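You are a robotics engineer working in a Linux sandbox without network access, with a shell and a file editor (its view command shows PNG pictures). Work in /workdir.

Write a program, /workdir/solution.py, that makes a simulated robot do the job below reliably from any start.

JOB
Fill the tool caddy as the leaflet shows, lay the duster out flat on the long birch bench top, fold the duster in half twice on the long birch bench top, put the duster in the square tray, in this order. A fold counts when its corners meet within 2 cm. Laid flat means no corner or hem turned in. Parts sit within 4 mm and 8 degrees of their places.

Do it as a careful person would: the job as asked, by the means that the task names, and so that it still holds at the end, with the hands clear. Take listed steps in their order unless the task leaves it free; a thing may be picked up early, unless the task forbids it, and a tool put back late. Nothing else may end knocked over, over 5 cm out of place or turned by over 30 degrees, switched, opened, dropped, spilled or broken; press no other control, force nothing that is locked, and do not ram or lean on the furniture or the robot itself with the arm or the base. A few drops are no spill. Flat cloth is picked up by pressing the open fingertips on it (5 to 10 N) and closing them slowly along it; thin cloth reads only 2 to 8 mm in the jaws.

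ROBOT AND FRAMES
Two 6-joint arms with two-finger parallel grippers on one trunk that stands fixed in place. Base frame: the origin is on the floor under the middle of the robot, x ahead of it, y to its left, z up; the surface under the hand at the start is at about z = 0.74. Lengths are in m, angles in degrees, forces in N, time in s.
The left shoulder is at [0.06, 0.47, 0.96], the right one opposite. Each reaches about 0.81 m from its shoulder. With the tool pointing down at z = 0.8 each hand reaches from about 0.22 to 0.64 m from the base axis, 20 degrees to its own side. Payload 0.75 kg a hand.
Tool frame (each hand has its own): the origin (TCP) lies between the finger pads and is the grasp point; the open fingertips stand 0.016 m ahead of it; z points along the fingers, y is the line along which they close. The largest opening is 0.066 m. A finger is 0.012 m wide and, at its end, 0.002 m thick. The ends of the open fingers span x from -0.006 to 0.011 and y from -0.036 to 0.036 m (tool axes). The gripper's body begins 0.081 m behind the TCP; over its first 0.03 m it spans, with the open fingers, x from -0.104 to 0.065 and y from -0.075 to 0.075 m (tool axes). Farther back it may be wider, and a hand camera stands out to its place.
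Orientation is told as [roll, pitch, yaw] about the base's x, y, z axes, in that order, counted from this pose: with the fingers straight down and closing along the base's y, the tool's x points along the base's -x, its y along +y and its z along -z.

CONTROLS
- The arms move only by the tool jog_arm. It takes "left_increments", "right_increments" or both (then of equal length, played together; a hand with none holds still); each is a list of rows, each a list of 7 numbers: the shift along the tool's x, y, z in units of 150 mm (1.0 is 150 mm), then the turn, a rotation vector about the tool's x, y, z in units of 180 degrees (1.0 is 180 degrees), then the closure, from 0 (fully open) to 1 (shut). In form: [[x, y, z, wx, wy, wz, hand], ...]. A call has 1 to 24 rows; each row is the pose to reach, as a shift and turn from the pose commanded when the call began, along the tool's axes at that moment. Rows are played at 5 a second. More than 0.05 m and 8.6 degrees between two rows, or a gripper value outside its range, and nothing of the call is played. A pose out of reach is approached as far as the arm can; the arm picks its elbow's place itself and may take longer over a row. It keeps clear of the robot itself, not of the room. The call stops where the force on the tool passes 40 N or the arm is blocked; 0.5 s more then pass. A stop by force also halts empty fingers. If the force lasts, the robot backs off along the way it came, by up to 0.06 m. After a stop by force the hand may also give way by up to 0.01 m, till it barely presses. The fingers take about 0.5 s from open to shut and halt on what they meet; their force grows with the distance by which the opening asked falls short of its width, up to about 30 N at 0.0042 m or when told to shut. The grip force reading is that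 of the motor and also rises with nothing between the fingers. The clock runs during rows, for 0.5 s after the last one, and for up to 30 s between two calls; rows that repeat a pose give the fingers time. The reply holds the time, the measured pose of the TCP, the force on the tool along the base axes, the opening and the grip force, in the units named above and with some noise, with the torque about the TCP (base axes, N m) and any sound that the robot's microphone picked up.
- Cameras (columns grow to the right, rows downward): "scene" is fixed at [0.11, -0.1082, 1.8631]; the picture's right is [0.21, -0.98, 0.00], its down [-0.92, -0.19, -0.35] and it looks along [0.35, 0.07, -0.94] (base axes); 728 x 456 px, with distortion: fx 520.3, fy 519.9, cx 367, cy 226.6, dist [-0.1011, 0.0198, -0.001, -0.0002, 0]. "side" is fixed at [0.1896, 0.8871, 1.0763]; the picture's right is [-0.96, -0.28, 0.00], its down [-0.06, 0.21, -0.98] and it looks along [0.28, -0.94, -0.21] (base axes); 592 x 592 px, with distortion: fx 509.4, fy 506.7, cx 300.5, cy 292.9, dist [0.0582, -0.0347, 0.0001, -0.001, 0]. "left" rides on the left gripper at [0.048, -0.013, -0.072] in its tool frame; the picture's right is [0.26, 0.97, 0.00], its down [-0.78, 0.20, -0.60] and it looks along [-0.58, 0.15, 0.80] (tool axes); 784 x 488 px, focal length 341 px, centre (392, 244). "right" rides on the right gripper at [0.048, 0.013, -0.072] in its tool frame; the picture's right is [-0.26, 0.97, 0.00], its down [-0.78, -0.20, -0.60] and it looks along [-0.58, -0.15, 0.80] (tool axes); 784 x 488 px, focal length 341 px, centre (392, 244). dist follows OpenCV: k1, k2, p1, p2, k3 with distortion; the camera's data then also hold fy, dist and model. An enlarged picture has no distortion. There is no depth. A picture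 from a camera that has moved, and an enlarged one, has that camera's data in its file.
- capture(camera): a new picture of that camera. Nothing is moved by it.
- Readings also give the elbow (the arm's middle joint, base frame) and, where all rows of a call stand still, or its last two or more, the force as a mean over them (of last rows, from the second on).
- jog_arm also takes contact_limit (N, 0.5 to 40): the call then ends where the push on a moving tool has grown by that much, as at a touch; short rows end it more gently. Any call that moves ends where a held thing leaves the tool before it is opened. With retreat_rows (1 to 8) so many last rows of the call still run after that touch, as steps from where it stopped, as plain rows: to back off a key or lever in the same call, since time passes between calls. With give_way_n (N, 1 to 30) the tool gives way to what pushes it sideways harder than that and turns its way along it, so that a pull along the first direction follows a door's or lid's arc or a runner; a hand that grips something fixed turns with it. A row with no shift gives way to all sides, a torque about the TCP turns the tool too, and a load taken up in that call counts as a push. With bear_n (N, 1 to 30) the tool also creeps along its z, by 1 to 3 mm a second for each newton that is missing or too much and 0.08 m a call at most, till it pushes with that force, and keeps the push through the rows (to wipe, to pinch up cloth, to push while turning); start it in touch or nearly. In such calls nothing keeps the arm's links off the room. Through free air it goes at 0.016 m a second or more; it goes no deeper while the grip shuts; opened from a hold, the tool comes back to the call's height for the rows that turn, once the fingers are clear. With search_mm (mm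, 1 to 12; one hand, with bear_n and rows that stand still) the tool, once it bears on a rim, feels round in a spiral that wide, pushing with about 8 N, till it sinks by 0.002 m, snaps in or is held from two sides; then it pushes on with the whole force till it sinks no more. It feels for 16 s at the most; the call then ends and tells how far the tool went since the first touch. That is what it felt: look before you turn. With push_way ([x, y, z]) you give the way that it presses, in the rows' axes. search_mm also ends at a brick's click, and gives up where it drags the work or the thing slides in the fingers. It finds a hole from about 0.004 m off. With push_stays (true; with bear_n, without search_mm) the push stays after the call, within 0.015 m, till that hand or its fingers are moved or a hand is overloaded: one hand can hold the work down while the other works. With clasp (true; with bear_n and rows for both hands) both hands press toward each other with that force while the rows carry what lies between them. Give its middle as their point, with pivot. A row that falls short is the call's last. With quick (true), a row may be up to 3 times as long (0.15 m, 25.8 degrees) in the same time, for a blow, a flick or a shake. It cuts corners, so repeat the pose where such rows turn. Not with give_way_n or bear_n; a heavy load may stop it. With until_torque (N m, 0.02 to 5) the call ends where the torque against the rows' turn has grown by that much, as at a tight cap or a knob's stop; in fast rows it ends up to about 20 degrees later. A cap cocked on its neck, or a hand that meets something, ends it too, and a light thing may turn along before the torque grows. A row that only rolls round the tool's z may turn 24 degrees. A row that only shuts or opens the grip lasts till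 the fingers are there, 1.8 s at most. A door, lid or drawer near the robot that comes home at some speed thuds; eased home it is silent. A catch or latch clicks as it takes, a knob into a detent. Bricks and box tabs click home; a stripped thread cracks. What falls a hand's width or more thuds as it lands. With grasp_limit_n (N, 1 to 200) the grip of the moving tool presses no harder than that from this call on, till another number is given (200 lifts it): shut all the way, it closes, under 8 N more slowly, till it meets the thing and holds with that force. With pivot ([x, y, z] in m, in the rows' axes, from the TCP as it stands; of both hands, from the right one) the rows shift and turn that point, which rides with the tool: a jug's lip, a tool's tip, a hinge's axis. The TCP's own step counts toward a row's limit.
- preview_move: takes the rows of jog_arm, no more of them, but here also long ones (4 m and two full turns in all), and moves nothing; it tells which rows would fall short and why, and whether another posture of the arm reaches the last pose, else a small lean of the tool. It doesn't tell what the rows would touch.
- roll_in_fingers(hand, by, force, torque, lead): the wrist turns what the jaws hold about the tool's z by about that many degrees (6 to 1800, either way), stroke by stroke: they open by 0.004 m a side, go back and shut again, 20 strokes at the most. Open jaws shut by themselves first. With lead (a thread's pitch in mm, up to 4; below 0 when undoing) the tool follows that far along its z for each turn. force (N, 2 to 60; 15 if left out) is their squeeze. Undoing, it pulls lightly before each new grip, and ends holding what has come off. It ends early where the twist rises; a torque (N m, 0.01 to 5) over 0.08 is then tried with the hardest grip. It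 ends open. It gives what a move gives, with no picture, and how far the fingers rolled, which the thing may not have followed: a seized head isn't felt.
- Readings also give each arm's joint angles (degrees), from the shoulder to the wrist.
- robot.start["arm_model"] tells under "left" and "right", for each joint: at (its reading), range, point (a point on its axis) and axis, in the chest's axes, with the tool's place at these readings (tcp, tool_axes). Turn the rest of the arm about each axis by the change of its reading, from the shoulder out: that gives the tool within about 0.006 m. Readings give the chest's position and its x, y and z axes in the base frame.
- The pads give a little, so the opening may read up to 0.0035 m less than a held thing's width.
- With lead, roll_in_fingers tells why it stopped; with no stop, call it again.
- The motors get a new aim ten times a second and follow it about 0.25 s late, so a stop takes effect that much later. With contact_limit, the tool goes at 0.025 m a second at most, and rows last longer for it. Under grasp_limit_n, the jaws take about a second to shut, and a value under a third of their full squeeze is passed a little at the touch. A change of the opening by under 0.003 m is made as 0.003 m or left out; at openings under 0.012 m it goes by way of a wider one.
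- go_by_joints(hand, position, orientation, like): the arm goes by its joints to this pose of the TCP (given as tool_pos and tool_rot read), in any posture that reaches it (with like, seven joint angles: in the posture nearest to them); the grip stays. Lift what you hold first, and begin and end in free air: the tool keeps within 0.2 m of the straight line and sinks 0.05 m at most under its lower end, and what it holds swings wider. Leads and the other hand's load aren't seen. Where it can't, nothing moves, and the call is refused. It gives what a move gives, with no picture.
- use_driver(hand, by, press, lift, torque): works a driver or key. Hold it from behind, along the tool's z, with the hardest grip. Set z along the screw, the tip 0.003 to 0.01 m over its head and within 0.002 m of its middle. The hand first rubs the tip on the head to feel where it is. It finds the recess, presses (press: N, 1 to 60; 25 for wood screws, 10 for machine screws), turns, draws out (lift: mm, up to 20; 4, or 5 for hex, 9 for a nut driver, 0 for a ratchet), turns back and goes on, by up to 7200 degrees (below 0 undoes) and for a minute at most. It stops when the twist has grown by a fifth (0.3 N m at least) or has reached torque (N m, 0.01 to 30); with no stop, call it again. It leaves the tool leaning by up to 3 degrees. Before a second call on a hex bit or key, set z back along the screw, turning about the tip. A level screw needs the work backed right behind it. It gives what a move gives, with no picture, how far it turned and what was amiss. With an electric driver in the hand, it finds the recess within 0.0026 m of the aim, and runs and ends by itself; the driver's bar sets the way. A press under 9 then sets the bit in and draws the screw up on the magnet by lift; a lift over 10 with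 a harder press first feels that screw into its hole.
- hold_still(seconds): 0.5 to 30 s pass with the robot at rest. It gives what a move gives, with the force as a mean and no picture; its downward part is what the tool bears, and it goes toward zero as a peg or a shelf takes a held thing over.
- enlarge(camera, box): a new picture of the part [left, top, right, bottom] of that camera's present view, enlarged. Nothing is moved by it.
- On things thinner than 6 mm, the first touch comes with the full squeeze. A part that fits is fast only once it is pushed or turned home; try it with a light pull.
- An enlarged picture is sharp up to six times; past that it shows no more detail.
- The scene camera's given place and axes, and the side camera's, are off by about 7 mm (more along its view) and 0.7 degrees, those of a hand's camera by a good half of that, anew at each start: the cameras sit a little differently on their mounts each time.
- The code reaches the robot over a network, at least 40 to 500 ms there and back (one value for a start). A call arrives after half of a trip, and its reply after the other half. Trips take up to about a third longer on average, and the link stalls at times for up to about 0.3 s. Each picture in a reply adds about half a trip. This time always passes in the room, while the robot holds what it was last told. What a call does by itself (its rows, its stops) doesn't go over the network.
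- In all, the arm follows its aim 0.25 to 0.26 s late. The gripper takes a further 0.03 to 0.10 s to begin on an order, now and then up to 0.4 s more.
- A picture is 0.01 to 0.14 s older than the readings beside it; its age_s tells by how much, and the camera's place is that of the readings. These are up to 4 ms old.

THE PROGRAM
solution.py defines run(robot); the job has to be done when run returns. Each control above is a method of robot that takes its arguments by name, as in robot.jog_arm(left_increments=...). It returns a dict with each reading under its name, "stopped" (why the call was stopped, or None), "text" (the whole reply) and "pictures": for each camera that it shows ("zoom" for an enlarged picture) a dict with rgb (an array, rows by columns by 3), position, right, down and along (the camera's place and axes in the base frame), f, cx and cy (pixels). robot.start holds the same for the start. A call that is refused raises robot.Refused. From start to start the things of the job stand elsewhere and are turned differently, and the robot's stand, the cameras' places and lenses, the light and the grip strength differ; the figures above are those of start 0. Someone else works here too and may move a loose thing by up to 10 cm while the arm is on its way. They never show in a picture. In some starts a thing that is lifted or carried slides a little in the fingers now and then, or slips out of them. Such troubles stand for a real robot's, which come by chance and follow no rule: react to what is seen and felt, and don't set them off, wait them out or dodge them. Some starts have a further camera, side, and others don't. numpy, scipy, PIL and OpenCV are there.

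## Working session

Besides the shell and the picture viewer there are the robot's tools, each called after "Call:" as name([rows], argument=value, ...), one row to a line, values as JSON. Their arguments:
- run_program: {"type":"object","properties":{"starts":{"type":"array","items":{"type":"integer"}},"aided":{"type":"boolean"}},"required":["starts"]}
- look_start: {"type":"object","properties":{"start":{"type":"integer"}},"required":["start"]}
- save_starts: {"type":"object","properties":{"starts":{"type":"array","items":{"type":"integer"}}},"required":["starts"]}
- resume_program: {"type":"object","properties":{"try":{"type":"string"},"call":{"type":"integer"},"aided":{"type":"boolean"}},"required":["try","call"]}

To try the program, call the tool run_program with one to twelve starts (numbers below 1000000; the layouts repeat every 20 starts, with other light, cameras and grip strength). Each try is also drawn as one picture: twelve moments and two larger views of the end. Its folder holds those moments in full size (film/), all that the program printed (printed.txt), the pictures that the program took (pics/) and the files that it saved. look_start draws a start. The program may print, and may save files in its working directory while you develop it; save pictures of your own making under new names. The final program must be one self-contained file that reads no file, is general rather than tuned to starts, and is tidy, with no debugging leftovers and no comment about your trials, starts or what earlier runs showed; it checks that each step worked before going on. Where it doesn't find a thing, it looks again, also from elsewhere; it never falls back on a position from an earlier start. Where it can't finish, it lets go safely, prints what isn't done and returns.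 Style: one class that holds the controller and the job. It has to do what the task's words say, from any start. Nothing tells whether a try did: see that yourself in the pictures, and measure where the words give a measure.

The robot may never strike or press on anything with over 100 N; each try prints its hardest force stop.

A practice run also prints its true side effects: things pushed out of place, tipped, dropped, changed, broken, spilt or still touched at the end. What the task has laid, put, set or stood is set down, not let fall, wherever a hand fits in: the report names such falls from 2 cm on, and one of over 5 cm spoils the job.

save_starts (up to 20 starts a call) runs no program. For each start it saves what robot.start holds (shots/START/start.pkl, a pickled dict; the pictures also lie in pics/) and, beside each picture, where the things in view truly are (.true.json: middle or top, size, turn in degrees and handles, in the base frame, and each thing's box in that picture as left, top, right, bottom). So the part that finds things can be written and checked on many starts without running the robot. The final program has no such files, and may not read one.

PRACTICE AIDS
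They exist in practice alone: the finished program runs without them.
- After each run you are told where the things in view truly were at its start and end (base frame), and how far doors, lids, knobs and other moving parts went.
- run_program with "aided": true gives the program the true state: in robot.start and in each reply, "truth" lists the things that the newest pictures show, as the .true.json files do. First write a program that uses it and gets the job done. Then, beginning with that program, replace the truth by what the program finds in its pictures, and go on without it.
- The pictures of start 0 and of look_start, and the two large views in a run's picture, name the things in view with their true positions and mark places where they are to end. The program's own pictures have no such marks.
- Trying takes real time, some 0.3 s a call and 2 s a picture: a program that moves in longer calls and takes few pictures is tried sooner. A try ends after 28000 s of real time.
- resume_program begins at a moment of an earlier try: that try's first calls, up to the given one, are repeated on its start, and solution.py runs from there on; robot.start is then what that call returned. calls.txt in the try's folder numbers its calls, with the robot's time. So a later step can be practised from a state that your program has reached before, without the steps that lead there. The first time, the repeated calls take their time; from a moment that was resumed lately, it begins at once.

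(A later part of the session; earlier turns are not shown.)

```bash
cd /workdir && cat parts/50_cloth_moves.py
```

```text
    # ---- Seeing and handling cloth ----

    def choose_ground(self):
        """Fix the near left corner of the square between board and tray on which the duster is laid."""
        board, tray = (carry(pose, CORNERS * size / 2) for pose, size in ((self.board, BOARD), (self.tray, TRAY)))
        spare = board[:, 1].min() - tray[:, 1].max() - DUSTER
        self.origin = np.array([max(board[:, 0].min() - 0.01, STAND[0] + 0.09),
                                board[:, 1].min() - np.clip(spare / 2, 0.01, 0.025), BENCH])

    def spot(self, ahead, across, height=0.0):
        """A point over the duster's square, counted from its near left corner."""
        return self.origin + (ahead, -across, height)

    def see_cloth(self, middle=None, reach=0.3):
        """The duster's outline as seen from above, with its tips and its corners from the near left on."""
        self.park(*set(HANDS) - set(self.pleats))
        cell = 0.001
        middle = self.spot(0.19, 0.19) if middle is None else middle
        low, high = middle[:2] - reach, middle[:2] + reach
        view = self.look_down(low, high)
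        grid = ground(low, high, BENCH + 0.003, cell)
        colours = np.nan_to_num(sample(view.shades, project(view, grid)))
        blue = colours[..., 1]
        yellow = np.median(blue[(blue < -0.1) & (blue > -0.5)]) - blue
        labels, _ = ndimage.label(ndimage.binary_opening(yellow > 0.17, iterations=2))
        mask = ndimage.binary_fill_holes(labels == np.bincount(labels[(labels > 0) & (yellow > 0.45)]).argmax())
        contour = max(cv2.findContours(np.uint8(mask), cv2.RETR_EXTERNAL, cv2.CHAIN_APPROX_NONE)[0],
                      key=len)[:, 0, ::-1]
        core = ndimage.binary_erosion(mask, iterations=4)
        cloth = Record(view=view, outline=grid[tuple(contour.T)], inside=grid[core], light=colours[core, 2],
                       middle=grid[mask].mean(0), share=mask.sum() * (cell / DUSTER) ** 2,
                       yaw=((cv2.minAreaRect(np.float32(contour))[2] + 45) % 90 - 45) * DEGREE)
        cover = cv2.filter2D(np.float32(mask), -1, annulus(0, 0.025, cell))[tuple(contour.T)]
        cover = ndimage.gaussian_filter1d(cover, 2, mode="wrap")
        peaks = (cover == ndimage.minimum_filter1d(cover, 41, mode="wrap")) & (cover < 0.45)
        cloth.tips = [self.describe_tip(cloth, index) for index in np.flatnonzero(peaks)]
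        self.find_corners(cloth)
        return cloth

    def describe_tip(self, cloth, index):
        """A point of the outline, the way into the cloth, and how much it looks like a bare corner."""
        point = cloth.outline[index]
        ways = [[unit(np.subtract(*cloth.outline.take(index + way * np.array(arc), 0, mode="wrap")))
                 for way in (-1, 1)] for arc in ((22, 4), (75, 25))]
        angle, broad = (np.degrees(np.arccos(np.clip(before @ after, -1, 1))) for before, after in ways)
        near = np.argsort(length(cloth.inside - point))[:400]
        square = max(np.exp(-((angle - 91) / 14) ** 2), 0.7 * np.exp(-((broad - 91) / 14) ** 2))
        return Record(point=point, index=index, angle=angle,
                      inward=unit(unit(cloth.inside[near].mean(0) - point) + sum(ways[0])),
                      trust=square * min(1.0, 0.04 / cloth.light[near].std()))

    def find_corners(self, cloth):
        """Where the duster's sides would meet, and how far its outline falls short of these corners."""
        axes = turn(cloth.yaw * UP)
        corners, ends = [], []
        for signs in CORNERS:
            points = cloth.outline @ axes * signs
            near = length(points - points[points.sum(1).argmax()]) < 0.05
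            corners.append(at_height(axes @ (points[near].max(0) * signs), BENCH))
            ends.append(at_height(cloth.outline[points.sum(1) > points.sum(1).max() - 0.002].mean(0), BENCH))
        cloth.corners, cloth.ends = np.array(corners), np.array(ends)
        cloth.gaps = length((cloth.outline - cloth.corners[:, None])[..., :2]).min(1)
        cloth.sides = length(np.roll(cloth.corners, -1, 0) - cloth.corners)

    def fingertip(self, hand):
        return carry(self.pose(hand), FINGERTIP * UP)

    def outward(self, hand, point):
        return heading(point - self.links[hand].shoulder)

    def plan_pinch(self, hand, grip, along, other=None, either_way=False):
        """A pinch of a pleat with about the heading `along`, clear of all else; None if there is no room."""
        outward, point = self.outward(hand, grip.point), at_height(grip.point, BENCH)
        options = [(abs(lean) + 0.03 * swerve ** 2 + 12 * (1 - np.cos(along + (swerve + flip) * DEGREE - outward))
                    + (0 if either_way else flip / 4), along + (swerve + flip) * DEGREE, lean * DEGREE)
                   for swerve, flip, lean in product(range(-grip.leeway, grip.leeway + 1, 15), (0, 180),
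                                                     range(-35, 36, 7))]
        points = self.gripper(grip.width)
        for _, yaw, lean in sorted(options):
            axes = pointing(yaw, lean)
            axes = turn(np.cross(UP, axes[:, 1]) * (axes[:, 1] @ grip.dip)) @ axes
            pose = frame(point - FINGERTIP * axes[:, 2], axes)
            if self.slack(hand, pose, shifted(pose, 0.05 * UP)) > 0.03:
                outside = carry(pose, points)
                if self.clearance(outside) > 0.002 and (
                        other is None or length(outside[:, None] - other.outside).min() > 0.04):
                    return Record(hand=hand, point=point, pose=pose, outside=outside, width=grip.width,
                                  trust=grip.trust, along=along, yaw=outward + wrapped(yaw - outward),
                                  sweep=at_height(axes[:, 1], 0) * (axes[:, 1] @ grip.still) * grip.width / 2,
                                  tilt=np.zeros(3))
        return None

    def plan_pair(self, left, right):
        """Pinches for both hands with their pleats in line; None if there is no room."""
        along = heading(right.point - left.point)
        first = self.plan_pinch("left", left, along)
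        second = first and self.plan_pinch("right", right, along, first)
        return second and (first, second)

    def tip_grip(self, tip):
        """A deep grip just inside a tip."""
        depth = min(0.0125 / np.sin(tip.angle * DEGREE / 2 + 0.01), 0.024) + 0.005 * min(self.misses, 2)
        return Grip(tip.point + depth * tip.inward, 0.036, 75, tip.trust)

    def hem_grip(self, cloth, corner, toward, trust=0.0, inset=0.016):
        """A shallow grip of the hem that runs from a corner toward a point."""
        along = unit(at_height(toward - corner, 0))
        inward = unit(np.cross(UP, along) * (np.cross(UP, along) @ (cloth.middle - corner)))
        point = cloth.outline[length(cloth.outline - corner - inset * along + 0.006 * inward).argmin()]
        return Grip(point + (0.004 + 0.004 * min(self.misses, 2)) * inward, 0.028, 30, trust, -2 * DEGREE * inward)

    def pressing(self, hand, pose, force):
        """The joint angles to command so that the fingertips press straight down at a pose."""
        joints = self.inverse(hand, pose)
        sinks = np.array([carry(pose, FINGERTIP * UP)[2] - carry(self.forward(hand, joints + 0.001 * step),
                                                                 FINGERTIP * UP)[2] for step in np.eye(6)])
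        return joints + JOINT_GIVE * force * sinks / 0.001

    def pinch(self, *plans):
        """Take the cloth with one or both hands, trying twice; tells whether all took it."""
        self.pleats, self.smoothed = {plan.hand: plan for plan in plans}, []
        for plan in plans:
            self.closure[plan.hand] = 1 - plan.width / FULL_OPENING
        self.move({plan.hand: self.route(plan.hand, shifted(plan.pose, 0.05 * UP), 0.87) for plan in plans})
        self.gather(plans)
        if empty := [plan for plan in plans if not self.has_cloth(plan.hand)]:
            self.move({plan.hand: shifted(plan.pose, 0.035 * UP) for plan in empty}, stride=0.015)
            self.set_opening([plan.hand for plan in empty], empty[0].width + 0.006)
            self.gather(empty)
        taken = all(map(self.has_cloth, self.pleats))
        self.misses = 0 if taken else self.misses + 1
        return taken

    def gather(self, plans, force=4):
        """Press the open fingertips on the cloth and close them along it."""
        self.move({plan.hand: shifted(plan.pose, 0.012 * UP) for plan in plans}, stride=0.015)
        lows, courses, closings = {}, {}, {}
        for plan in plans:
            hand = plan.hand
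            self.trim(hand, FINGERTIP * UP, plan.point, 0.0015, 2)
            lows[hand] = shifted(self.pose(hand), UP * (BENCH - self.fingertip(hand)[2]))
            touch, press = self.inverse(hand, lows[hand]), self.pressing(hand, lows[hand], force)
            lows[hand] = shifted(lows[hand], plan.sweep)
            swept = self.pressing(hand, lows[hand], force)
            courses[hand] = [*np.linspace(self.joints(hand), touch, 3)[1:], *np.linspace(touch, press, 4), press,
                             *np.linspace(press, swept, 9), swept, swept]
            closings[hand] = np.r_[[self.closure[hand]] * 8, np.linspace(self.closure[hand], 1, 9), 1]
        if self.play(courses, closings, grasp_limit_n=getattr(self,'squeeze',200)):
            self.play({hand: course[-3:] for hand, course in courses.items()})
        self.move({hand: shifted(low, 0.006 * UP) for hand, low in lows.items()}, stride=0.005)
        for plan in plans:
            self.pinched(plan)

    def smooth(self, pin, outward):
        """Pin the cloth with one fingertip while the other one strokes it outward; tells if there was room."""
        hands = sorted(HANDS, key=lambda hand: length(pin - self.links[hand].shoulder))
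        plans = (self.plan_pinch(hand, Grip(pin + outward * width / 2, width, leeway, 0.0, -2.5 * DEGREE * outward),
                                 heading(outward) + np.pi / 2, either_way=True)
                 for leeway, width, hand in product((15, 45), (0.066, 0.054), hands))
        plan = next(filter(None, plans), None)
        if not plan:
            return False
        hand, widths = plan.hand, np.linspace(0.004, plan.width, 10)
        self.park(*set(HANDS) - {hand})
        outward = plan.pose[:3, 1] * np.sign(plan.pose[:3, 1] @ outward)
        start = shifted(plan.pose, -at_height(outward, 0) * (plan.width - widths[0]) / 2)
        self.closure[hand] = 1 - widths[0] / FULL_OPENING
        self.move({hand: self.route(hand, shifted(start, 0.05 * UP), 0.85) + [shifted(start, 0.015 * UP)]})
        rows = [self.pressing(hand, shifted(start, outward * (width - widths[0]) / 2), 2) for width in widths]
        self.play({hand: [*np.linspace(self.joints(hand), rows[0], 6)[1:], *rows, rows[-1]]},
                  {hand: 1 - np.r_[[widths[0]] * 6, widths] / FULL_OPENING})
        self.move({hand: self.eased(hand, shifted(self.pose(hand), 0.05 * UP))}, stride=0.015)
        return True

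    def has_cloth(self, hand):
        return 0.0005 < self.opening(hand) < 0.016

    def holding_pose(self, hand, point):
        """The tool pose with the fingertips at a point and the pleat about as wanted."""
        outward, pleat = self.outward(hand, point), self.pleats[hand]
        axes = turn(pleat.tilt) @ pointing(np.clip(pleat.yaw, outward - 2.3, outward + 2.3))
        return self.eased(hand, frame(point - FINGERTIP * axes[:, 2], axes), FINGERTIP, 0.06)

    def lead_cloth(self, paths, stride=0.025):
        """Take fingertips through points; tells whether the hands still have the cloth."""
        paths = {hand: list(path) for hand, path in paths.items()}
        for _ in range(3):
            if not all(map(self.has_cloth, paths)):
                return False
            if not self.move({hand: [self.holding_pose(hand, point) for point in path]
                              for hand, path in paths.items()}, stride):
                break
            hand, path = next(iter(paths.items()))
            here = self.fingertip(hand)
            legs = [length(here - a) + length(here - b) - length(a - b) for a, b in zip(path, path[1:])]
            done = 1 + int(np.argmin(legs)) if legs and min(legs) < 0.01 else 0
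            paths = {hand: path[done:] for hand, path in paths.items()}
        return all(map(self.has_cloth, paths))

    def let_go(self):
        """Open the hands that are at the cloth and lift them; what still hangs is laid down first."""
        holding = [hand for hand in self.pleats if self.has_cloth(hand)]
        if len(holding) == 1 and self.fingertip(holding[0])[2] > BENCH + 0.045:
            self.park(*set(self.pleats) - set(holding))
            height = self.fingertip(holding[0])[2] - BENCH
            self.lead_cloth({holding[0]: [self.spot(0.2, 0.14, max(height, 0.15)), self.spot(0.04, 0.06, 0.012)]})
            self.pleats = {holding[0]: self.pleats[holding[0]]}
        if not self.misses:
            self.released = [Record(point=at_height(self.fingertip(hand), BENCH), trust=self.pleats[hand].trust)
                             for hand in holding]
        self.set_opening(self.pleats, 0.024, 3)
        self.move({hand: [self.eased(hand, shifted(self.pose(hand), height * UP)) for height in (0.012, 0.07)]
                   for hand in self.pleats})
        self.pleats = {}

    def drag_out(self, plan):
        """Let the duster hang from one tip and lay it out behind that tip."""
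        if self.pinch(plan) and self.lead_cloth({"right": [self.fingertip("right") + 0.15 * UP]}):
            plan.yaw = wrapped(plan.yaw - plan.along - 50 * DEGREE) + 15 * DEGREE
            self.lead_cloth({"right": [self.spot(*point) for point in (
                (0.24, 0.28, 0.44), (0.42, 0.35, 0.44), (0.42, 0.33, 0.39),
                (0.3, 0.235, 0.3), (0.07, 0.075, 0.06), (0.02, 0.04, 0.012))]}, 0.031)
        self.let_go()

    def lead_pair(self, path, span, skew=0.0):
        """Take the hands, `span` apart and the right one `skew` ahead, through points (ahead, height)."""
        return self.lead_cloth({hand: [self.spot(ahead + SIDE[hand] * skew / 2, (DUSTER + SIDE[hand] * span) / 2,
                                                 height) for ahead, height in path] for hand in HANDS})

    def hoist(self, left, right):
        """Lift the pinched duster clear of the bench and draw it taut; tells how far apart the hands are."""
        apart = self.fingertip("right") - self.fingertip("left")
        span = min(length(apart) - 0.01, 0.265)
        middle = (self.fingertip("right") + self.fingertip("left")) / 2
        swing = wrapped(-np.pi / 2 - heading(apart))
        steps = 1 + int(abs(swing) / 0.5)
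        for step in range(steps + 1):
            centre = middle + step / steps * (self.spot(0.12, DUSTER / 2) - middle)
            centre[2] = BENCH + 0.14 + 0.2 * step / steps
            half = span / 2 * turn(swing * step / steps * UP) @ unit(at_height(apart, 0))
            for plan in (left, right):
                plan.yaw += swing / steps * (step > 0)
            self.lead_cloth({hand: [centre + SIDE[hand] * half] for hand in HANDS}, 0.031)
        for span in np.linspace(min(span + 0.012, 0.265), 0.266, 2 + int((0.255 - span) / 0.014)):
            self.lead_pair([(0.12, 0.34)], span)
            apart = length(self.fingertip("left") - self.fingertip("right"))
            if span - apart > 0.007:
                return apart
        return span

    def hem_lengths(self, cloth):
        """How much of the duster lies beyond the left and the right grip, going by its far corners."""
        return np.array([DUSTER - length((corner - self.fingertip(hand)) @ turn(cloth.yaw * UP)[:, :1])
                         for hand, corner in zip(HANDS, cloth.corners[:1:-1])])

    def spread(self, left, right):
        """Hold the duster taut by two points and lay it down, square, by drawing it toward the robot."""
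        if self.pinch(left, right):
            span = self.hoist(left, right)
            shoulder = self.links["left"].shoulder - self.origin
            far = min(0.36, self.board[0, 3] + 0.235 - self.origin[0],
                      shoulder[0] + np.sqrt(REACH ** 2 - (shoulder[1] + (DUSTER - span) / 2) ** 2))
            path, skew, end = [], 0.0, 0.02
            for _ in range(2):
                path += [(far - 0.06, 0.345), (far, 0.31), (far - 0.05, 0.255), (0.22, 0.195), (0.07, 0.05),
                         (0.04, 0.01)]
                if not self.lead_pair(path, span, skew):
                    break
                cloth = self.see_cloth()
                hems = self.hem_lengths(cloth)
                self.say('hems', hems * 1000, round(cloth.yaw / DEGREE), round(span, 3))
                if cloth.sides[2] < 0.26 or cloth.sides[2] > 0.31 or hems.max() > 0.075:
                    break
                end = np.clip(hems.mean(), 0.02, 0.04)
                if path[0][1] < 0.3 or abs(hems[1] - hems[0]) < 0.012:
                    break
                path, skew = [(0.1, 0.2)], hems[1] - hems[0]
            self.lead_pair([(end, 0.01)], span, skew)
        self.let_go()

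    def draw_near(self, span, goal, skew=0.0):
        """Lift the held hem until the far one has slid to `goal` ahead; gives the duster as it is seen then."""
        height = np.clip((0.26 - goal) / 0.7, 0.03, 0.14)
        for _ in range(4):
            if not self.lead_pair([(-0.01, height)], span, skew):
                return None
            cloth = self.see_cloth()
            spare = cloth.corners[3, 0] - self.origin[0] - goal
            if spare < 0.008:
                break
            height = min(height + 1.2 * spare, 0.19)
        return cloth

    def take_near_hem(self, plans):
        """Pinch the near corners and hold them square; tells how far apart they are, or None."""
        if not self.pinch(*plans):
            return None
        apart = plans[1].point - plans[0].point
        for plan in plans:
            plan.yaw += wrapped(-np.pi / 2 - heading(apart))
        return min(length(apart), 0.268)
```

```bash
cd /workdir && cat parts/60_flatten.py parts/70_fold.py dev/exp.py build.py solution.py
```

```text
    # ---- Laying the duster flat ----

    def crookedness(self, cloth, left, right):
        """How far the nearer part of the outline strays from the line between two tips."""
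        across = np.cross(UP, unit(right.point - left.point))
        offsets = np.roll((cloth.outline - left.point) @ across, -left.index)
        arcs = np.split(offsets, [(right.index - left.index) % len(offsets)])
        return min(np.abs(arc).max() for arc in arcs)

    def recall_tips(self, cloth):
        """A tip that was just held is as likely a corner as before; the one that trailed last is one."""
        for tip in cloth.tips:
            away = min((length(tip.point - grip.point) for grip in self.released), default=1.0)
            tip.fresh = away > 0.06
        for grip in self.released:
            near = [tip for tip in cloth.tips if length(tip.point - grip.point) < 0.06]
            if near:
                tip = min(near, key=lambda tip: tip.angle)
                tip.trust = max(grip.trust * (1.0 if tip.angle < 105 else 0.5), tip.trust * (cloth.share > 0.8))
        if self.released and cloth.tips:
            first, last = self.released[0].point, self.released[-1].point
            along = unit(last - first)
            tail = max(cloth.tips, key=lambda tip: length(tip.point - first - along * (along @ (tip.point - first))))
            tail.trust = max(tail.trust, 0.75 * np.exp(-(max(0.0, tail.angle - 100) / 20) ** 2))

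    def edge_grips(self, cloth):
        """Pairs of tips with a straight piece of hem between them, each with its merit."""
        for left, right in permutations(cloth.tips, 2):
            span = length(left.point - right.point)
            if 0.17 < span < 0.32 and (left.fresh or right.fresh):
                crooked = self.crookedness(cloth, left, right)
                merit = (0.4 + 1.1 * left.trust + 0.9 * right.trust + 8 * min(0.0, span - 0.27)
                         + 0.7 * (left.fresh and right.fresh and span > 0.255)
                         - min(max(0.0, crooked - 0.012) / 0.03, 1.0))
                yield Record(merit=merit, grips=[self.hem_grip(cloth, tip.point, other.point, tip.trust)
                                                 for tip, other in ((left, right), (right, left))])

    def kite_grips(self, cloth):
        """The head of a duster that was drawn out by a corner, and a point on its broader flank."""
        for head in cloth.tips:
            rays = cloth.outline - head.point
            tail = rays[length(rays).argmax()]
            if length(tail) > 0.335 and head.angle < 100 and len(self.released) == 1:
                flanks = np.flatnonzero(np.abs(length(rays) - 0.27) < 0.005)
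                widths = rays[flanks] @ np.cross(UP, unit(tail))
                flank = self.describe_tip(cloth, flanks[np.abs(widths).argmax()])
                head.trust, flank.trust = max(head.trust, min(0.9, (length(tail) - 0.33) / 0.07)), 0.0
                yield Record(merit=0.3 + 1.3 * head.trust + 12 * min(widths.max(), -widths.min(), 0.035),
                             grips=[self.tip_grip(head), self.tip_grip(flank)])

    def near_grips(self, cloth):
        trusts = [max((tip.trust for tip in cloth.tips if length(tip.point - corner) < 0.03), default=0.0)
                  for corner in cloth.corners]
        return [self.hem_grip(cloth, cloth.corners[own], cloth.corners[1 - own], trusts[own]) for own in (0, 1)]

    def within_reach(self, grips):
        """How far ahead the farther of two grips may lie for the hands to take them; None if nowhere."""
        for ahead in np.arange(0.26, 0.15, -0.02):
            bounds = self.spot(-0.05, DUSTER), self.spot(ahead, 0.01)
            if self.plan_pair(*(grip._replace(point=np.clip(grip.point, *bounds)) for grip in grips)):
                return ahead
        return None

    def fetch(self, plans, goal):
        """Bring the far hem within reach by the near one."""
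        span = self.take_near_hem(plans)
        if span and self.draw_near(span, goal):
            self.lead_pair([(max(0.01, 0.22 - goal), 0.015)], span)
        self.let_go()

    def open_further(self, cloth, daring):
        """Choose the most promising way to lay the duster out anew, and do it."""
        self.recall_tips(cloth)
        ways = [Record(merit=tip.trust + 2 * length(tip.point - cloth.middle) - tip.angle / 200 + 0.4 * tip.fresh
                       - 2 * max(0.0, cloth.share - 0.55), grips=[self.tip_grip(tip)], along=heading(tip.inward))
                for tip in cloth.tips]
        if cloth.share > 0.35:
            ways += [*self.kite_grips(cloth), *self.edge_grips(cloth)]
        near = cloth.share > 0.5 and self.plan_pair(*self.near_grips(cloth))
        if near:
            ways.append(Record(merit=2.5 * cloth.share - 1.2, grips=self.near_grips(cloth)))
        for way in ways:
            way.merit += daring * self.chance.normal()
            way.tried = False
        while ways:
            way = ways.pop(np.argmax([way.merit for way in ways]))
            if len(way.grips) == 1:
                if plan := self.plan_pinch("right", way.grips[0], way.along, either_way=True):
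                    self.say('DRAG', round(way.merit, 1), round(plan.trust, 1))
                    return self.drag_out(plan)
            elif way.tried:
                if goal := self.within_reach(way.grips):
                    self.say('FETCH', round(way.merit, 1), round(goal, 2))
                    return self.fetch(near, goal - 0.01)
            elif plans := self.plan_pair(*way.grips):
                self.say('SPREAD', round(way.merit, 1), *[round(plan.trust, 1) for plan in plans])
                return self.spread(*plans)
            elif near:
                ways.append(Record(merit=way.merit - 0.3, grips=way.grips, tried=True))

    def stroke_out(self, cloth):
        """Smooth the next corner or hem that may be turned in; tells whether there was one."""
        strokes = []
        for own, other in ((1, 2), (0, 3), (2, 1), (3, 0), (1, 0), (0, 1), (2, 3), (3, 2)):
            side = cloth.corners[own] - cloth.corners[other]
            if length(side) < 0.286:
                outward, inward = unit(side), unit(cloth.middle - cloth.corners[own])
                pin = cloth.corners[own] - 0.045 * outward + 0.018 * unit(inward - outward * (outward @ inward))
                strokes.append(((own, other), pin, outward))
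        for own, (corner, gap) in enumerate(zip(cloth.corners, cloth.gaps)):
            if gap > 0.009:
                outward = turn(cloth.yaw * UP) @ unit(CORNERS[own])
                strokes.append(((own, own), corner - min(2 * gap + 0.015, 0.06) * outward, outward))
        for name, pin, outward in strokes:
            if name not in self.smoothed:
                self.smoothed.append(name)
                if self.smooth(pin, outward):
                    self.say('SMOOTH', *name)
                    return True
        return False

    def is_flat(self, cloth, leeway=0.0):
        return (cloth.share > 0.93 - 3 * leeway and cloth.sides.min() > 0.28 - leeway
                and cloth.gaps.max() < 0.014 + leeway)

    def flatten(self):
        """Lay the duster out and smooth it until it is flat; gives it as it is seen then."""
        best, stale = 0.0, 0
        for lays in range(self.most_lays):
            cloth = self.see_cloth()
            self.mark(f'it{lays}')
            while (cloth.share > 0.75 and cloth.sides.min() > 0.22 and cloth.sides.max() < 0.31
                   and self.stroke_out(cloth)):
                cloth = self.see_cloth()
            if self.is_flat(cloth, 0.001 * max(0, lays - 8)):
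                return cloth
            best, stale = max(best, cloth.share), (stale + 1) * (cloth.share < best + 0.02)
            self.open_further(cloth, min(0.05 + 0.05 * stale, 0.4))
        raise RuntimeError("the duster did not come out flat")

    # ---- Folding the duster and putting it away ----

    def edge_grip(self, cloth, corner, toward, inset, lip, width, dip=0, still=0.5):
        """A grip of the edge from a corner toward a point, with the outer fingertip `lip` beyond it."""
        along = unit(at_height(toward - corner, 0))
        inward = unit(np.cross(UP, along) * (np.cross(UP, along) @ (cloth.middle - corner)))
        point = cloth.outline[length(cloth.outline - corner - inset * along + 0.006 * inward).argmin()]
        return Grip(point + (width / 2 - lip) * inward, width, 15, 0.0, -dip * DEGREE * inward, still * inward)

    def fold_away(self, cloth, inset=0.036, lip=0.007, width=0.028, dip=2):
        """Take the near hem, draw the far half within reach, and lay the hem on the far one."""
        plans = self.plan_pair(*(self.edge_grip(cloth, *cloth.ends[pair], inset, lip, width, dip) for pair in ([0, 1], [1, 0])))
        goal = self.within_reach([self.hem_grip(cloth, *cloth.corners[pair]) for pair in ([3, 2], [2, 3])])
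        sides = length(cloth.ends[:2] - cloth.ends[:1:-1])
        self.say('hem sides', sides * 1000, ((cloth.ends - self.origin)[:, :2] * [1000, -1000]).round().astype(int).tolist()); self.meet('flat')
        span = plans and self.take_near_hem(plans)
        if span and self.lead_cloth({plan.hand: [plan.point + (-0.008, 0, 0.012)] for plan in plans}):
            far_right, far_left = self.see_cloth().ends[2:]
            onward = np.cross(UP, unit(far_right - far_left))
            hems = sides - [(end - self.fingertip(hand)) @ onward for hand, end in zip(HANDS, (far_left, far_right))]
            self.say('hems', hems * 1000)
            cloth = self.draw_near(span, min(goal or 0.16, 0.19), np.diff(hems - sides)[0])
            if cloth:
                far_right, far_left = cloth.ends[2:]
                along = unit(far_right - far_left)
                onward = np.cross(UP, along)
                self.lead_cloth({hand: [(far_left + far_right) / 2 + SIDE[hand] * span / 2 * along
                                        - (hem + short) * onward + height * UP
                                        for short, height in ((0.14, 0.11), (0.095, 0.1), (0.04, 0.062),
                                                              (0.002, 0.02), (-0.004, 0.009))]
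                                 for hand, hem in zip(HANDS, hems)}, 0.015)
                self.tails('fold1')
        self.let_go()
        cloth = self.see_cloth(); self.meet('raw1')
        for own, other in ((3, 2), (2, 3)):
            inward = unit(cloth.corners[other] - cloth.corners[own])
            back = unit(cloth.corners[3 - own] - cloth.corners[own])
            self.say('SMOOTH', self.smooth(cloth.corners[own] + 0.056 * back + inset * inward, -back)); self.meet('s')
            self.say('SMOOTH', self.smooth(cloth.corners[own] + 0.038 * back + 0.038 * inward, -unit(back + inward))); self.meet('s')

    def fold_across(self, cloth, inset=0.065, lip=0.004, width=0.04, dip=3.5):
        """Take the middle of the strip's right end and lay it on the left end."""
        far_right, far_left = cloth.corners[2:]
        onward = unit(far_left - far_right)
        inward = np.cross(UP, onward)
        grip = self.edge_grip(cloth, far_right, cloth.corners[1], inset, lip, width, dip)
        plan = self.plan_pinch("right", grip, heading(onward) + np.pi / 2, either_way=True)
        if not plan:
            return
        if self.pinch(plan):
            self.meet('pinched')
            self.lead_cloth({"right": [plan.point - 0.008 * onward + 0.012 * UP]})
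            cloth = self.see_cloth()
            hem = length(far_left - far_right) - (cloth.corners[3] - self.fingertip("right")) @ onward
            self.say('hem', round(hem * 1000))
            end = cloth.corners[3] + inset * inward - (hem - 0.004) * onward
            self.lead_cloth({"right": [end - short * onward + height * UP for short, height in (
                (0.19, 0.04), (0.15, 0.085), (0.11, 0.095))]}, 0.015)
            self.side('fold2')
            for short, height, tilt in ((0.07, 0.08, 20), (0.025, 0.05, 30), (0.0, 0.014, 30)):
                plan.tilt = tilt * DEGREE * np.cross(UP, onward)
                self.lead_cloth({"right": [end - short * onward + height * UP]}, 0.015)
            self.side('fold2')
        self.let_go()
        cloth = self.see_cloth(); self.meet('raw2')
        self.say('SMOOTH', self.smooth(cloth.corners[[0, 3]].mean(0) - 0.06 * onward, onward)); self.meet('s')
        self.say('SMOOTH', self.smooth(cloth.corners[3] - 0.04 * onward + 0.04 * inward, unit(onward - inward)))

    def put_away(self, cloth, lip=0.006, width=0.044, dip=3, still=1):
        """Take the folded duster by its last fold and draw it into the tray."""
        start, end = cloth.corners[[0, 3]].mean(0), cloth.corners[1:3].mean(0)
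        onward = unit(end - start)
        plan = self.plan_pinch("right", Grip(end + (lip - width / 2) * onward, width, 15, 0.0, dip * DEGREE * onward, -still * onward), heading(onward) + np.pi / 2, either_way=True)
        if not plan:
            return
        if self.pinch(plan):
            self.meet('held')
            way = turn(((heading(self.tray[:, 0]) + np.pi / 4) % (np.pi / 2) - np.pi / 4) * UP) @ [0, -1, 0]
            self.lead_cloth({"right": [self.fingertip("right") + 0.01 * onward + 0.055 * UP]}, 0.02)
            self.meet('lifted')
            plan.yaw += wrapped(heading(way) - heading(onward))
            self.lead_cloth({"right": [at_height(self.tray[:3, 3] + ahead * way, BENCH + height) for ahead, height in (
                (-0.15, 0.07), (-0.07, 0.07), (0.0, 0.055), (0.04, 0.018))]}, 0.02)
        self.let_go()
import sys,time,pickle,traceback
from job import *
import job
np.set_printoptions(precision=1,suppress=True,linewidth=200)
class Exp(Job):
    """experiment wrapper: logs calls, keeps truth"""
    def __init__(s,robot,resume=None,closure=None):
        s.n=0; s.t0=time.time(); s.log=[]; s.truth={}; s.views=[]; s.note(robot.start)
        if resume is None:
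            super().__init__(robot); s.sidepic=robot.start['pictures'].get('side'); return
        s.robot=robot; s.state=robot.start; s.restore(resume); s.sightings=[]; s.views=[None]
        if not hasattr(s,'sidepic'): s.sidepic=pickle.load(open(f"/workdir/shots/{resume.split('start')[1].split('/')[0]}/start.pkl",'rb'))['pictures']['side']
        s.smoothed=[]; s.pleats={}; s.released=getattr(s,'released',[]); s.misses=0; s.choose_ground()
        if 'left_tool_pos' not in s.state: s.call('hold_still',seconds=.5)
        for h in HANDS:
            s.lead[h]=np.zeros(6); s.lead[h][1:3]=s.strain(h); s.closure[h]=1. if s.opening(h)<.012 else 1-s.opening(h)/FULL_OPENING
    def note(s,r):
        if r.get('truth'):
            s.all=r['truth']
            for t in r['truth']: s.truth[t['name']]=t
    def call(s,control,**kw):
        r=super().call(control,**kw); s.n+=1; s.note(r)
        s.log.append((control,kw,{k:v for k,v in r.items() if k not in('pictures','text')}))
        if r.get('stopped') and 'contact_limit' not in kw: s.say('STOP',r['stopped'])
        return r
    def view(s,camera,picture):
        v=super().view(camera,picture)
        s.views.append((s.n,{k:x for k,x in vars(v).items() if k not in('rgb','shades','blurred')},getattr(s,'all',None),s.state.get(camera+'_gripper_width'))); return v
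    def say(s,*a):
        with open('out.txt','a') as f: print(f"[{s.n} {s.state['clock']:.0f}s {time.time()-s.t0:.0f}r]",*a,file=f)
    def keep(s):
        return {k:v for k,v in vars(s).items() if k not in('robot','state','log','views','n','t0','truth','all','sightings')}
    def mark(s,name):
        pickle.dump((s.n,s.keep()),open(name+'.pkl','wb')); s.say('MARK',name)
    def restore(s,path):
        n,d=pickle.load(open(path,'rb')); vars(s).update(d); s.n=n
    def dump(s): pickle.dump((s.log,s.views,s.keep()),open('log.pkl','wb'))
    def go(s,f):
        try: f(s)
        except Exception as e: s.say(" < ".join(f"{f.name}:{f.lineno}" for f in traceback.extract_tb(e.__traceback__)[::-1][:7]),repr(e)); print('EXC',repr(e)[:150])
        s.dump()
    def prep(s,hands=HANDS):
        s.park(*HANDS); s.sightings.append(s.find_caddy()); s.adjust(); s.find_board()
        c=np.array(s.truth['tool caddy']['centre']); s.tc=frame(at_height(c,CADDY_TOP))
        for h in hands: s.calibrate(h); s.park(h)
        s.find_board(); s.find_tray()
        s.fix=s.caddy@np.linalg.inv(s.tc); s.choose_ground()
        s.say('cal',len(s.sightings),s.fix[:3,3]*1000,*[np.degrees(s.offsets[h]) for h in HANDS]); s.mark('cal')
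    def check(s,tag,plan):
        ts=[t for t in s.all if any(k in t['name'] for k in('tube','dropper','punch'))]
        P=s.pose(plan.hand)@plan.held; mid=carry(P,s.shapes[plan.name].height/2*UP); t=min(ts,key=lambda t:length(np.array(t['centre'])-mid))
        hole=np.array(s.truth['tool caddy']['centre'])+turn(np.radians(s.truth['tool caddy']['yaw']+90)*UP)@[*HOLES[plan.name],0]; hole[2]=.759
        e=mid-plan.goal[:3,3]; tr=np.array(t['centre'])-hole
        s.say(tag,'foot',(P[:3,3]-plan.goal[:3,3])*1000,'est-true',(e-tr)*1000,'tilt',round(np.degrees(np.arccos(P[2,2])),1),t['tilt'],'yaw',t['yaw'],'F',s.state[plan.hand+'_wrist_force'])
    def survey(s):
        old=dict(s.parts); super().survey()
        T=parts_of(s.all,s.fix); s.say('survey',*[f"{n[:3]}:"+('LOST' if n not in s.parts else 'IN' if s.seated(n) else ('lie' if s.parts[n][2,2]<.7 else '')+(f"{length(carry(s.parts[n],.034*UP)-carry(T[n],.034*UP))*1000:.0f}" if n in T else '?')) for n in PARTS],s.truth['tool caddy']['centre'],s.truth['tool caddy']['yaw'])
    def pinched(s,p):
        d=length(s.corners()-p.point); s.say('pinch',p.hand,'corner',d.argmin(),round(d.min()*1000),'lean',f'{np.degrees(np.arccos(-p.pose[2,2])):.0f}/{np.degrees(wrapped(p.yaw-p.along)):.0f}','w',round(s.opening(p.hand)*1000,1))
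    def corners(s): return carry(s.fix,s.truth['duster']['own_corners'])
    def see_cloth(s,*a):
        c=super().see_cloth(*a); s.draw(c.view,'held' if s.pleats else 'see',c,a and a[0]); return c
    def snap(s,tag=''):
        m=s.spot(.135,.135); v=s.look_down(m[:2]-.22,m[:2]+.22); s.draw(v,tag)
    def draw(s,v,tag,c=None,mid=()):
        m=s.origin; lo,hi=m[:2]-(.04,.36),m[:2]+(.40,.03)
        if len(mid): lo,hi=mid[:2]-(.22,.195),mid[:2]+(.22,.195)
        g=ground(lo,hi,BENCH+.003,.001)[::-1,::-1]
        t=np.ascontiguousarray(np.nan_to_num(sample(v.rgb.astype(np.float32),project(v,g))).astype(np.uint8))
        px=lambda p:(int((g[0,0,1]-p[1])*1000),int((g[0,0,0]-p[0])*1000))
        if c:
            for q in c.tips: cv2.line(t,px(q.point),px(q.point+.016*q.inward),(0,0,255),1); cv2.putText(t,f'{q.angle:.0f}/{q.trust*10:.0f}',px(q.point-.012*q.inward),0,.45,(0,0,255),1)
        msg=[tag,c and round(c.share,2)]
        if 'duster' in s.truth:
            d=s.truth['duster']
            for i,p in enumerate(s.corners()): cv2.circle(t,px(p),2,(255,0,0),-1); cv2.putText(t,str(i),px(p-[.004,.004,0]),0,.5,(255,0,0),1)
            msg+=['open',d['lies_open'],'top',d['top_z'],((s.corners()-m)*[1000,-1000,1000]).round().astype(int).tolist()]
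        if c: msg+=['quad',((c.corners-m)[:,:2]*[1000,-1000]).round().astype(int).tolist(),'sides',(c.sides*1000).round().astype(int),'gaps',(c.gaps*1000).round().astype(int)]
        cv2.imwrite(f's{s.n:03d}_{tag}.png',t[:,:,::-1]); s.say(*msg)
    def hand(s,h,tag=''):
        v=s.look(h); c=project(v,s.fingertip(h)).astype(int); im=v.rgb[max(0,c[1]-110):c[1]+150,max(0,c[0]-130):c[0]+130]
        cv2.imwrite(f's{s.n:03d}_{h[0]}{tag}.png',im[:,:,::-1])
    def tails(s,tag=''):
        C=s.corners(); s.say(tag,*[f"{h[0]} tip {((s.fingertip(h)-s.origin)*[1000,-1000,1000]).round()} corner {((C[length(C-s.fingertip(h)).argmin()]-s.fingertip(h))*[1000,-1000,1000]).round()}" for h in s.pleats])
    def variant(s):
        n=int(open('/workdir/v/n').read()); open('/workdir/v/n','w').write(str(n+1)); s.say('VARIANT',n); return n
    def rep(s,h,tag=''): s.say(tag,h,s.fingertip(h)*1000,'F',s.state[h+'_wrist_force'],'w',s.opening(h),s.state[h+'_finger_force'],s.state['stopped'])
    def side(s,tag=''):
        p=s.sidepic
        if p is None or not getattr(s,'sides',False): return
        from u import proj
        c=s.caddy[:3,3]; uv=proj(p,np.array([[x,c[1]-y,z] for x in (c[0]-.27,c[0]+.12) for y in (.28,.4) for z in (.73,1.17)]))
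        box=np.clip(np.r_[uv.min(0),uv.max(0)],0,591).astype(int).tolist()
        r=s.robot.enlarge(camera='side',box=box); s.note(r); z=r['pictures']['zoom']['rgb']; s.n+=1; s.views.append(None)
        if 'duster' in s.truth: s.say('side',tag,((s.corners()-s.origin)*[1000,-1000,1000]).round().astype(int).tolist())
        k=440/max(z.shape); cv2.imwrite(f's{s.n:03d}_side_{tag}.png',cv2.resize(z,None,fx=k,fy=k,interpolation=cv2.INTER_AREA)[:,:,::-1])
COL=['black','blue','red','yellow']
def parts_of(ts,fix=np.eye(4)):
    out={}; tubes=[t for t in ts if t['name']=='parts tube']
    if len(tubes)<4: tubes=[]
    for n,t in list(zip([c+' tube' for c in COL],tubes))+[(n,t) for t in ts for n in('dropper','punch') if n in t['name']]:
        R=turn([0,0,np.radians(t['yaw'])])
        if t['tilt']>45: R=np.array([[0,1,0],[0,0,-1],[-1,0,0.]])
        out[n]=fix@frame(np.array(t['centre'])-R[:,2]*t['size'][2]/2,R)
    return out
def closeup(s,q,tag,size=.045):
    """scene close-up round a point, with true corners"""
    v=s.look_down(q[:2]-size-.01,q[:2]+size+.01); cell=size*2/225
    g=ground(q[:2]-size,q[:2]+size,BENCH+.003,cell)[::-1,::-1]
    t=np.ascontiguousarray(np.nan_to_num(sample(v.rgb.astype(np.float32),project(v,g))).astype(np.uint8))[:225,:225].copy()
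    for i,p in enumerate(s.corners()):
        px=(int((g[0,0,1]-p[1])/cell),int((g[0,0,0]-p[0])/cell)); cv2.circle(t,px,2,(255,0,0),-1); cv2.putText(t,f'{i} z{(p[2]-BENCH)*1000:.0f}',px,0,.45,(255,0,0),1)
    cv2.imwrite(f's{s.n:03d}_c{tag}.png',t[:,:,::-1]); s.say('closeup',tag,((s.corners()-s.origin)*[1000,-1000,1000]).round().astype(int).tolist(),s.truth['duster']['lies_open'])
Exp.closeup=closeup
def meet(s,tag=''):
    C=s.corners(); D=length(C[:,None]-C)*1000
    s.say('MEET',tag,*[f'{a}{b}:{D[a,b]:.0f}' for a in range(4) for b in range(a) if D[a,b]<120],'open',s.truth['duster']['lies_open'],((C-s.origin)*[1000,-1000,1000]).round().astype(int).tolist())
Exp.meet=meet
def auto(robot,*pats):
    """the Exp resumed from the mark whose clock matches"""
    import glob,re
    for pat in pats:
        for f in sorted(glob.glob(f'/workdir/runs/{pat}/out.txt')):
            for m in re.finditer(r'\[(\d+) (\d+)s \d+r\] MARK (\w+)',open(f).read()):
                if abs(int(m[2])-robot.start['clock'])<2.5: return Exp(robot,f.replace('out.txt',m[3]+'.pkl'))
    raise RuntimeError('no mark')
def peek(s,h,q,yaws,tag):
    """hand-camera close-ups of a point from several headings"""
    for yaw in yaws:
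        for lean in (0,-15,15,-30,30):
            A=pointing(np.radians(yaw),np.radians(lean)); P=frame(at_height(q,BENCH+.05)+.045*at_height(A[:,0],0),A)
            if s.slack(h,P)>0: break
        else: continue
        s.closure[h]=0.; s.move({h:s.route(h,P,.86)})
        v=s.look(h); c=project(v,at_height(q,BENCH+.005)); box=np.clip(np.r_[c-95,c+95],0,[783,487,783,487]).astype(int).tolist()
        z=s.view(h,s.call('enlarge',camera=h,box=box)['pictures']['zoom']); im=z.rgb.copy()
        for i,p in enumerate(s.corners()):
            px=tuple(project(z,p).astype(int).tolist())
            if max(map(abs,px))<2000: cv2.circle(im,px,4,(255,0,0),-1); cv2.putText(im,str(i),px,0,1,(255,0,0),2)
        cv2.imwrite(f's{s.n:03d}_peek{tag}{yaw}.png',im[:,:,::-1])
    s.meet(tag)
Exp.peek=peek
# build.py [final]: joins parts/*.py into dev/job.py (and solution.py with "final")
import glob,sys
src='\n'.join(open(f).read().rstrip('\n')+'\n' for f in sorted(glob.glob('/workdir/parts/*.py')))
src=src.replace('\n\n\n\n','\n\n\n')
compile(src,'job.py','exec')
open('/workdir/dev/job.py','w').write(src)
if 'final' in sys.argv: open('/workdir/solution.py','w').write(src)
print(len(src.splitlines()),'lines')
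import sys; sys.path.insert(0,'/workdir/dev')
from exp import *
def main(s):
    s.sides=True; s.squeeze=25
    c=s.see_cloth()
    s.say('FOLDA'); s.fold_away(c); c=s.see_cloth(); s.mark('f1')
    s.say('FOLDB'); s.fold_across(c); c=s.see_cloth(); s.mark('f2'); s.meet('f2')
    s.say('PUT'); s.put_away(c); c=s.see_cloth(s.tray[:3,3],.2); s.mark('end'); s.meet('end')
def run(robot): auto(robot,'034_*').go(main)
```

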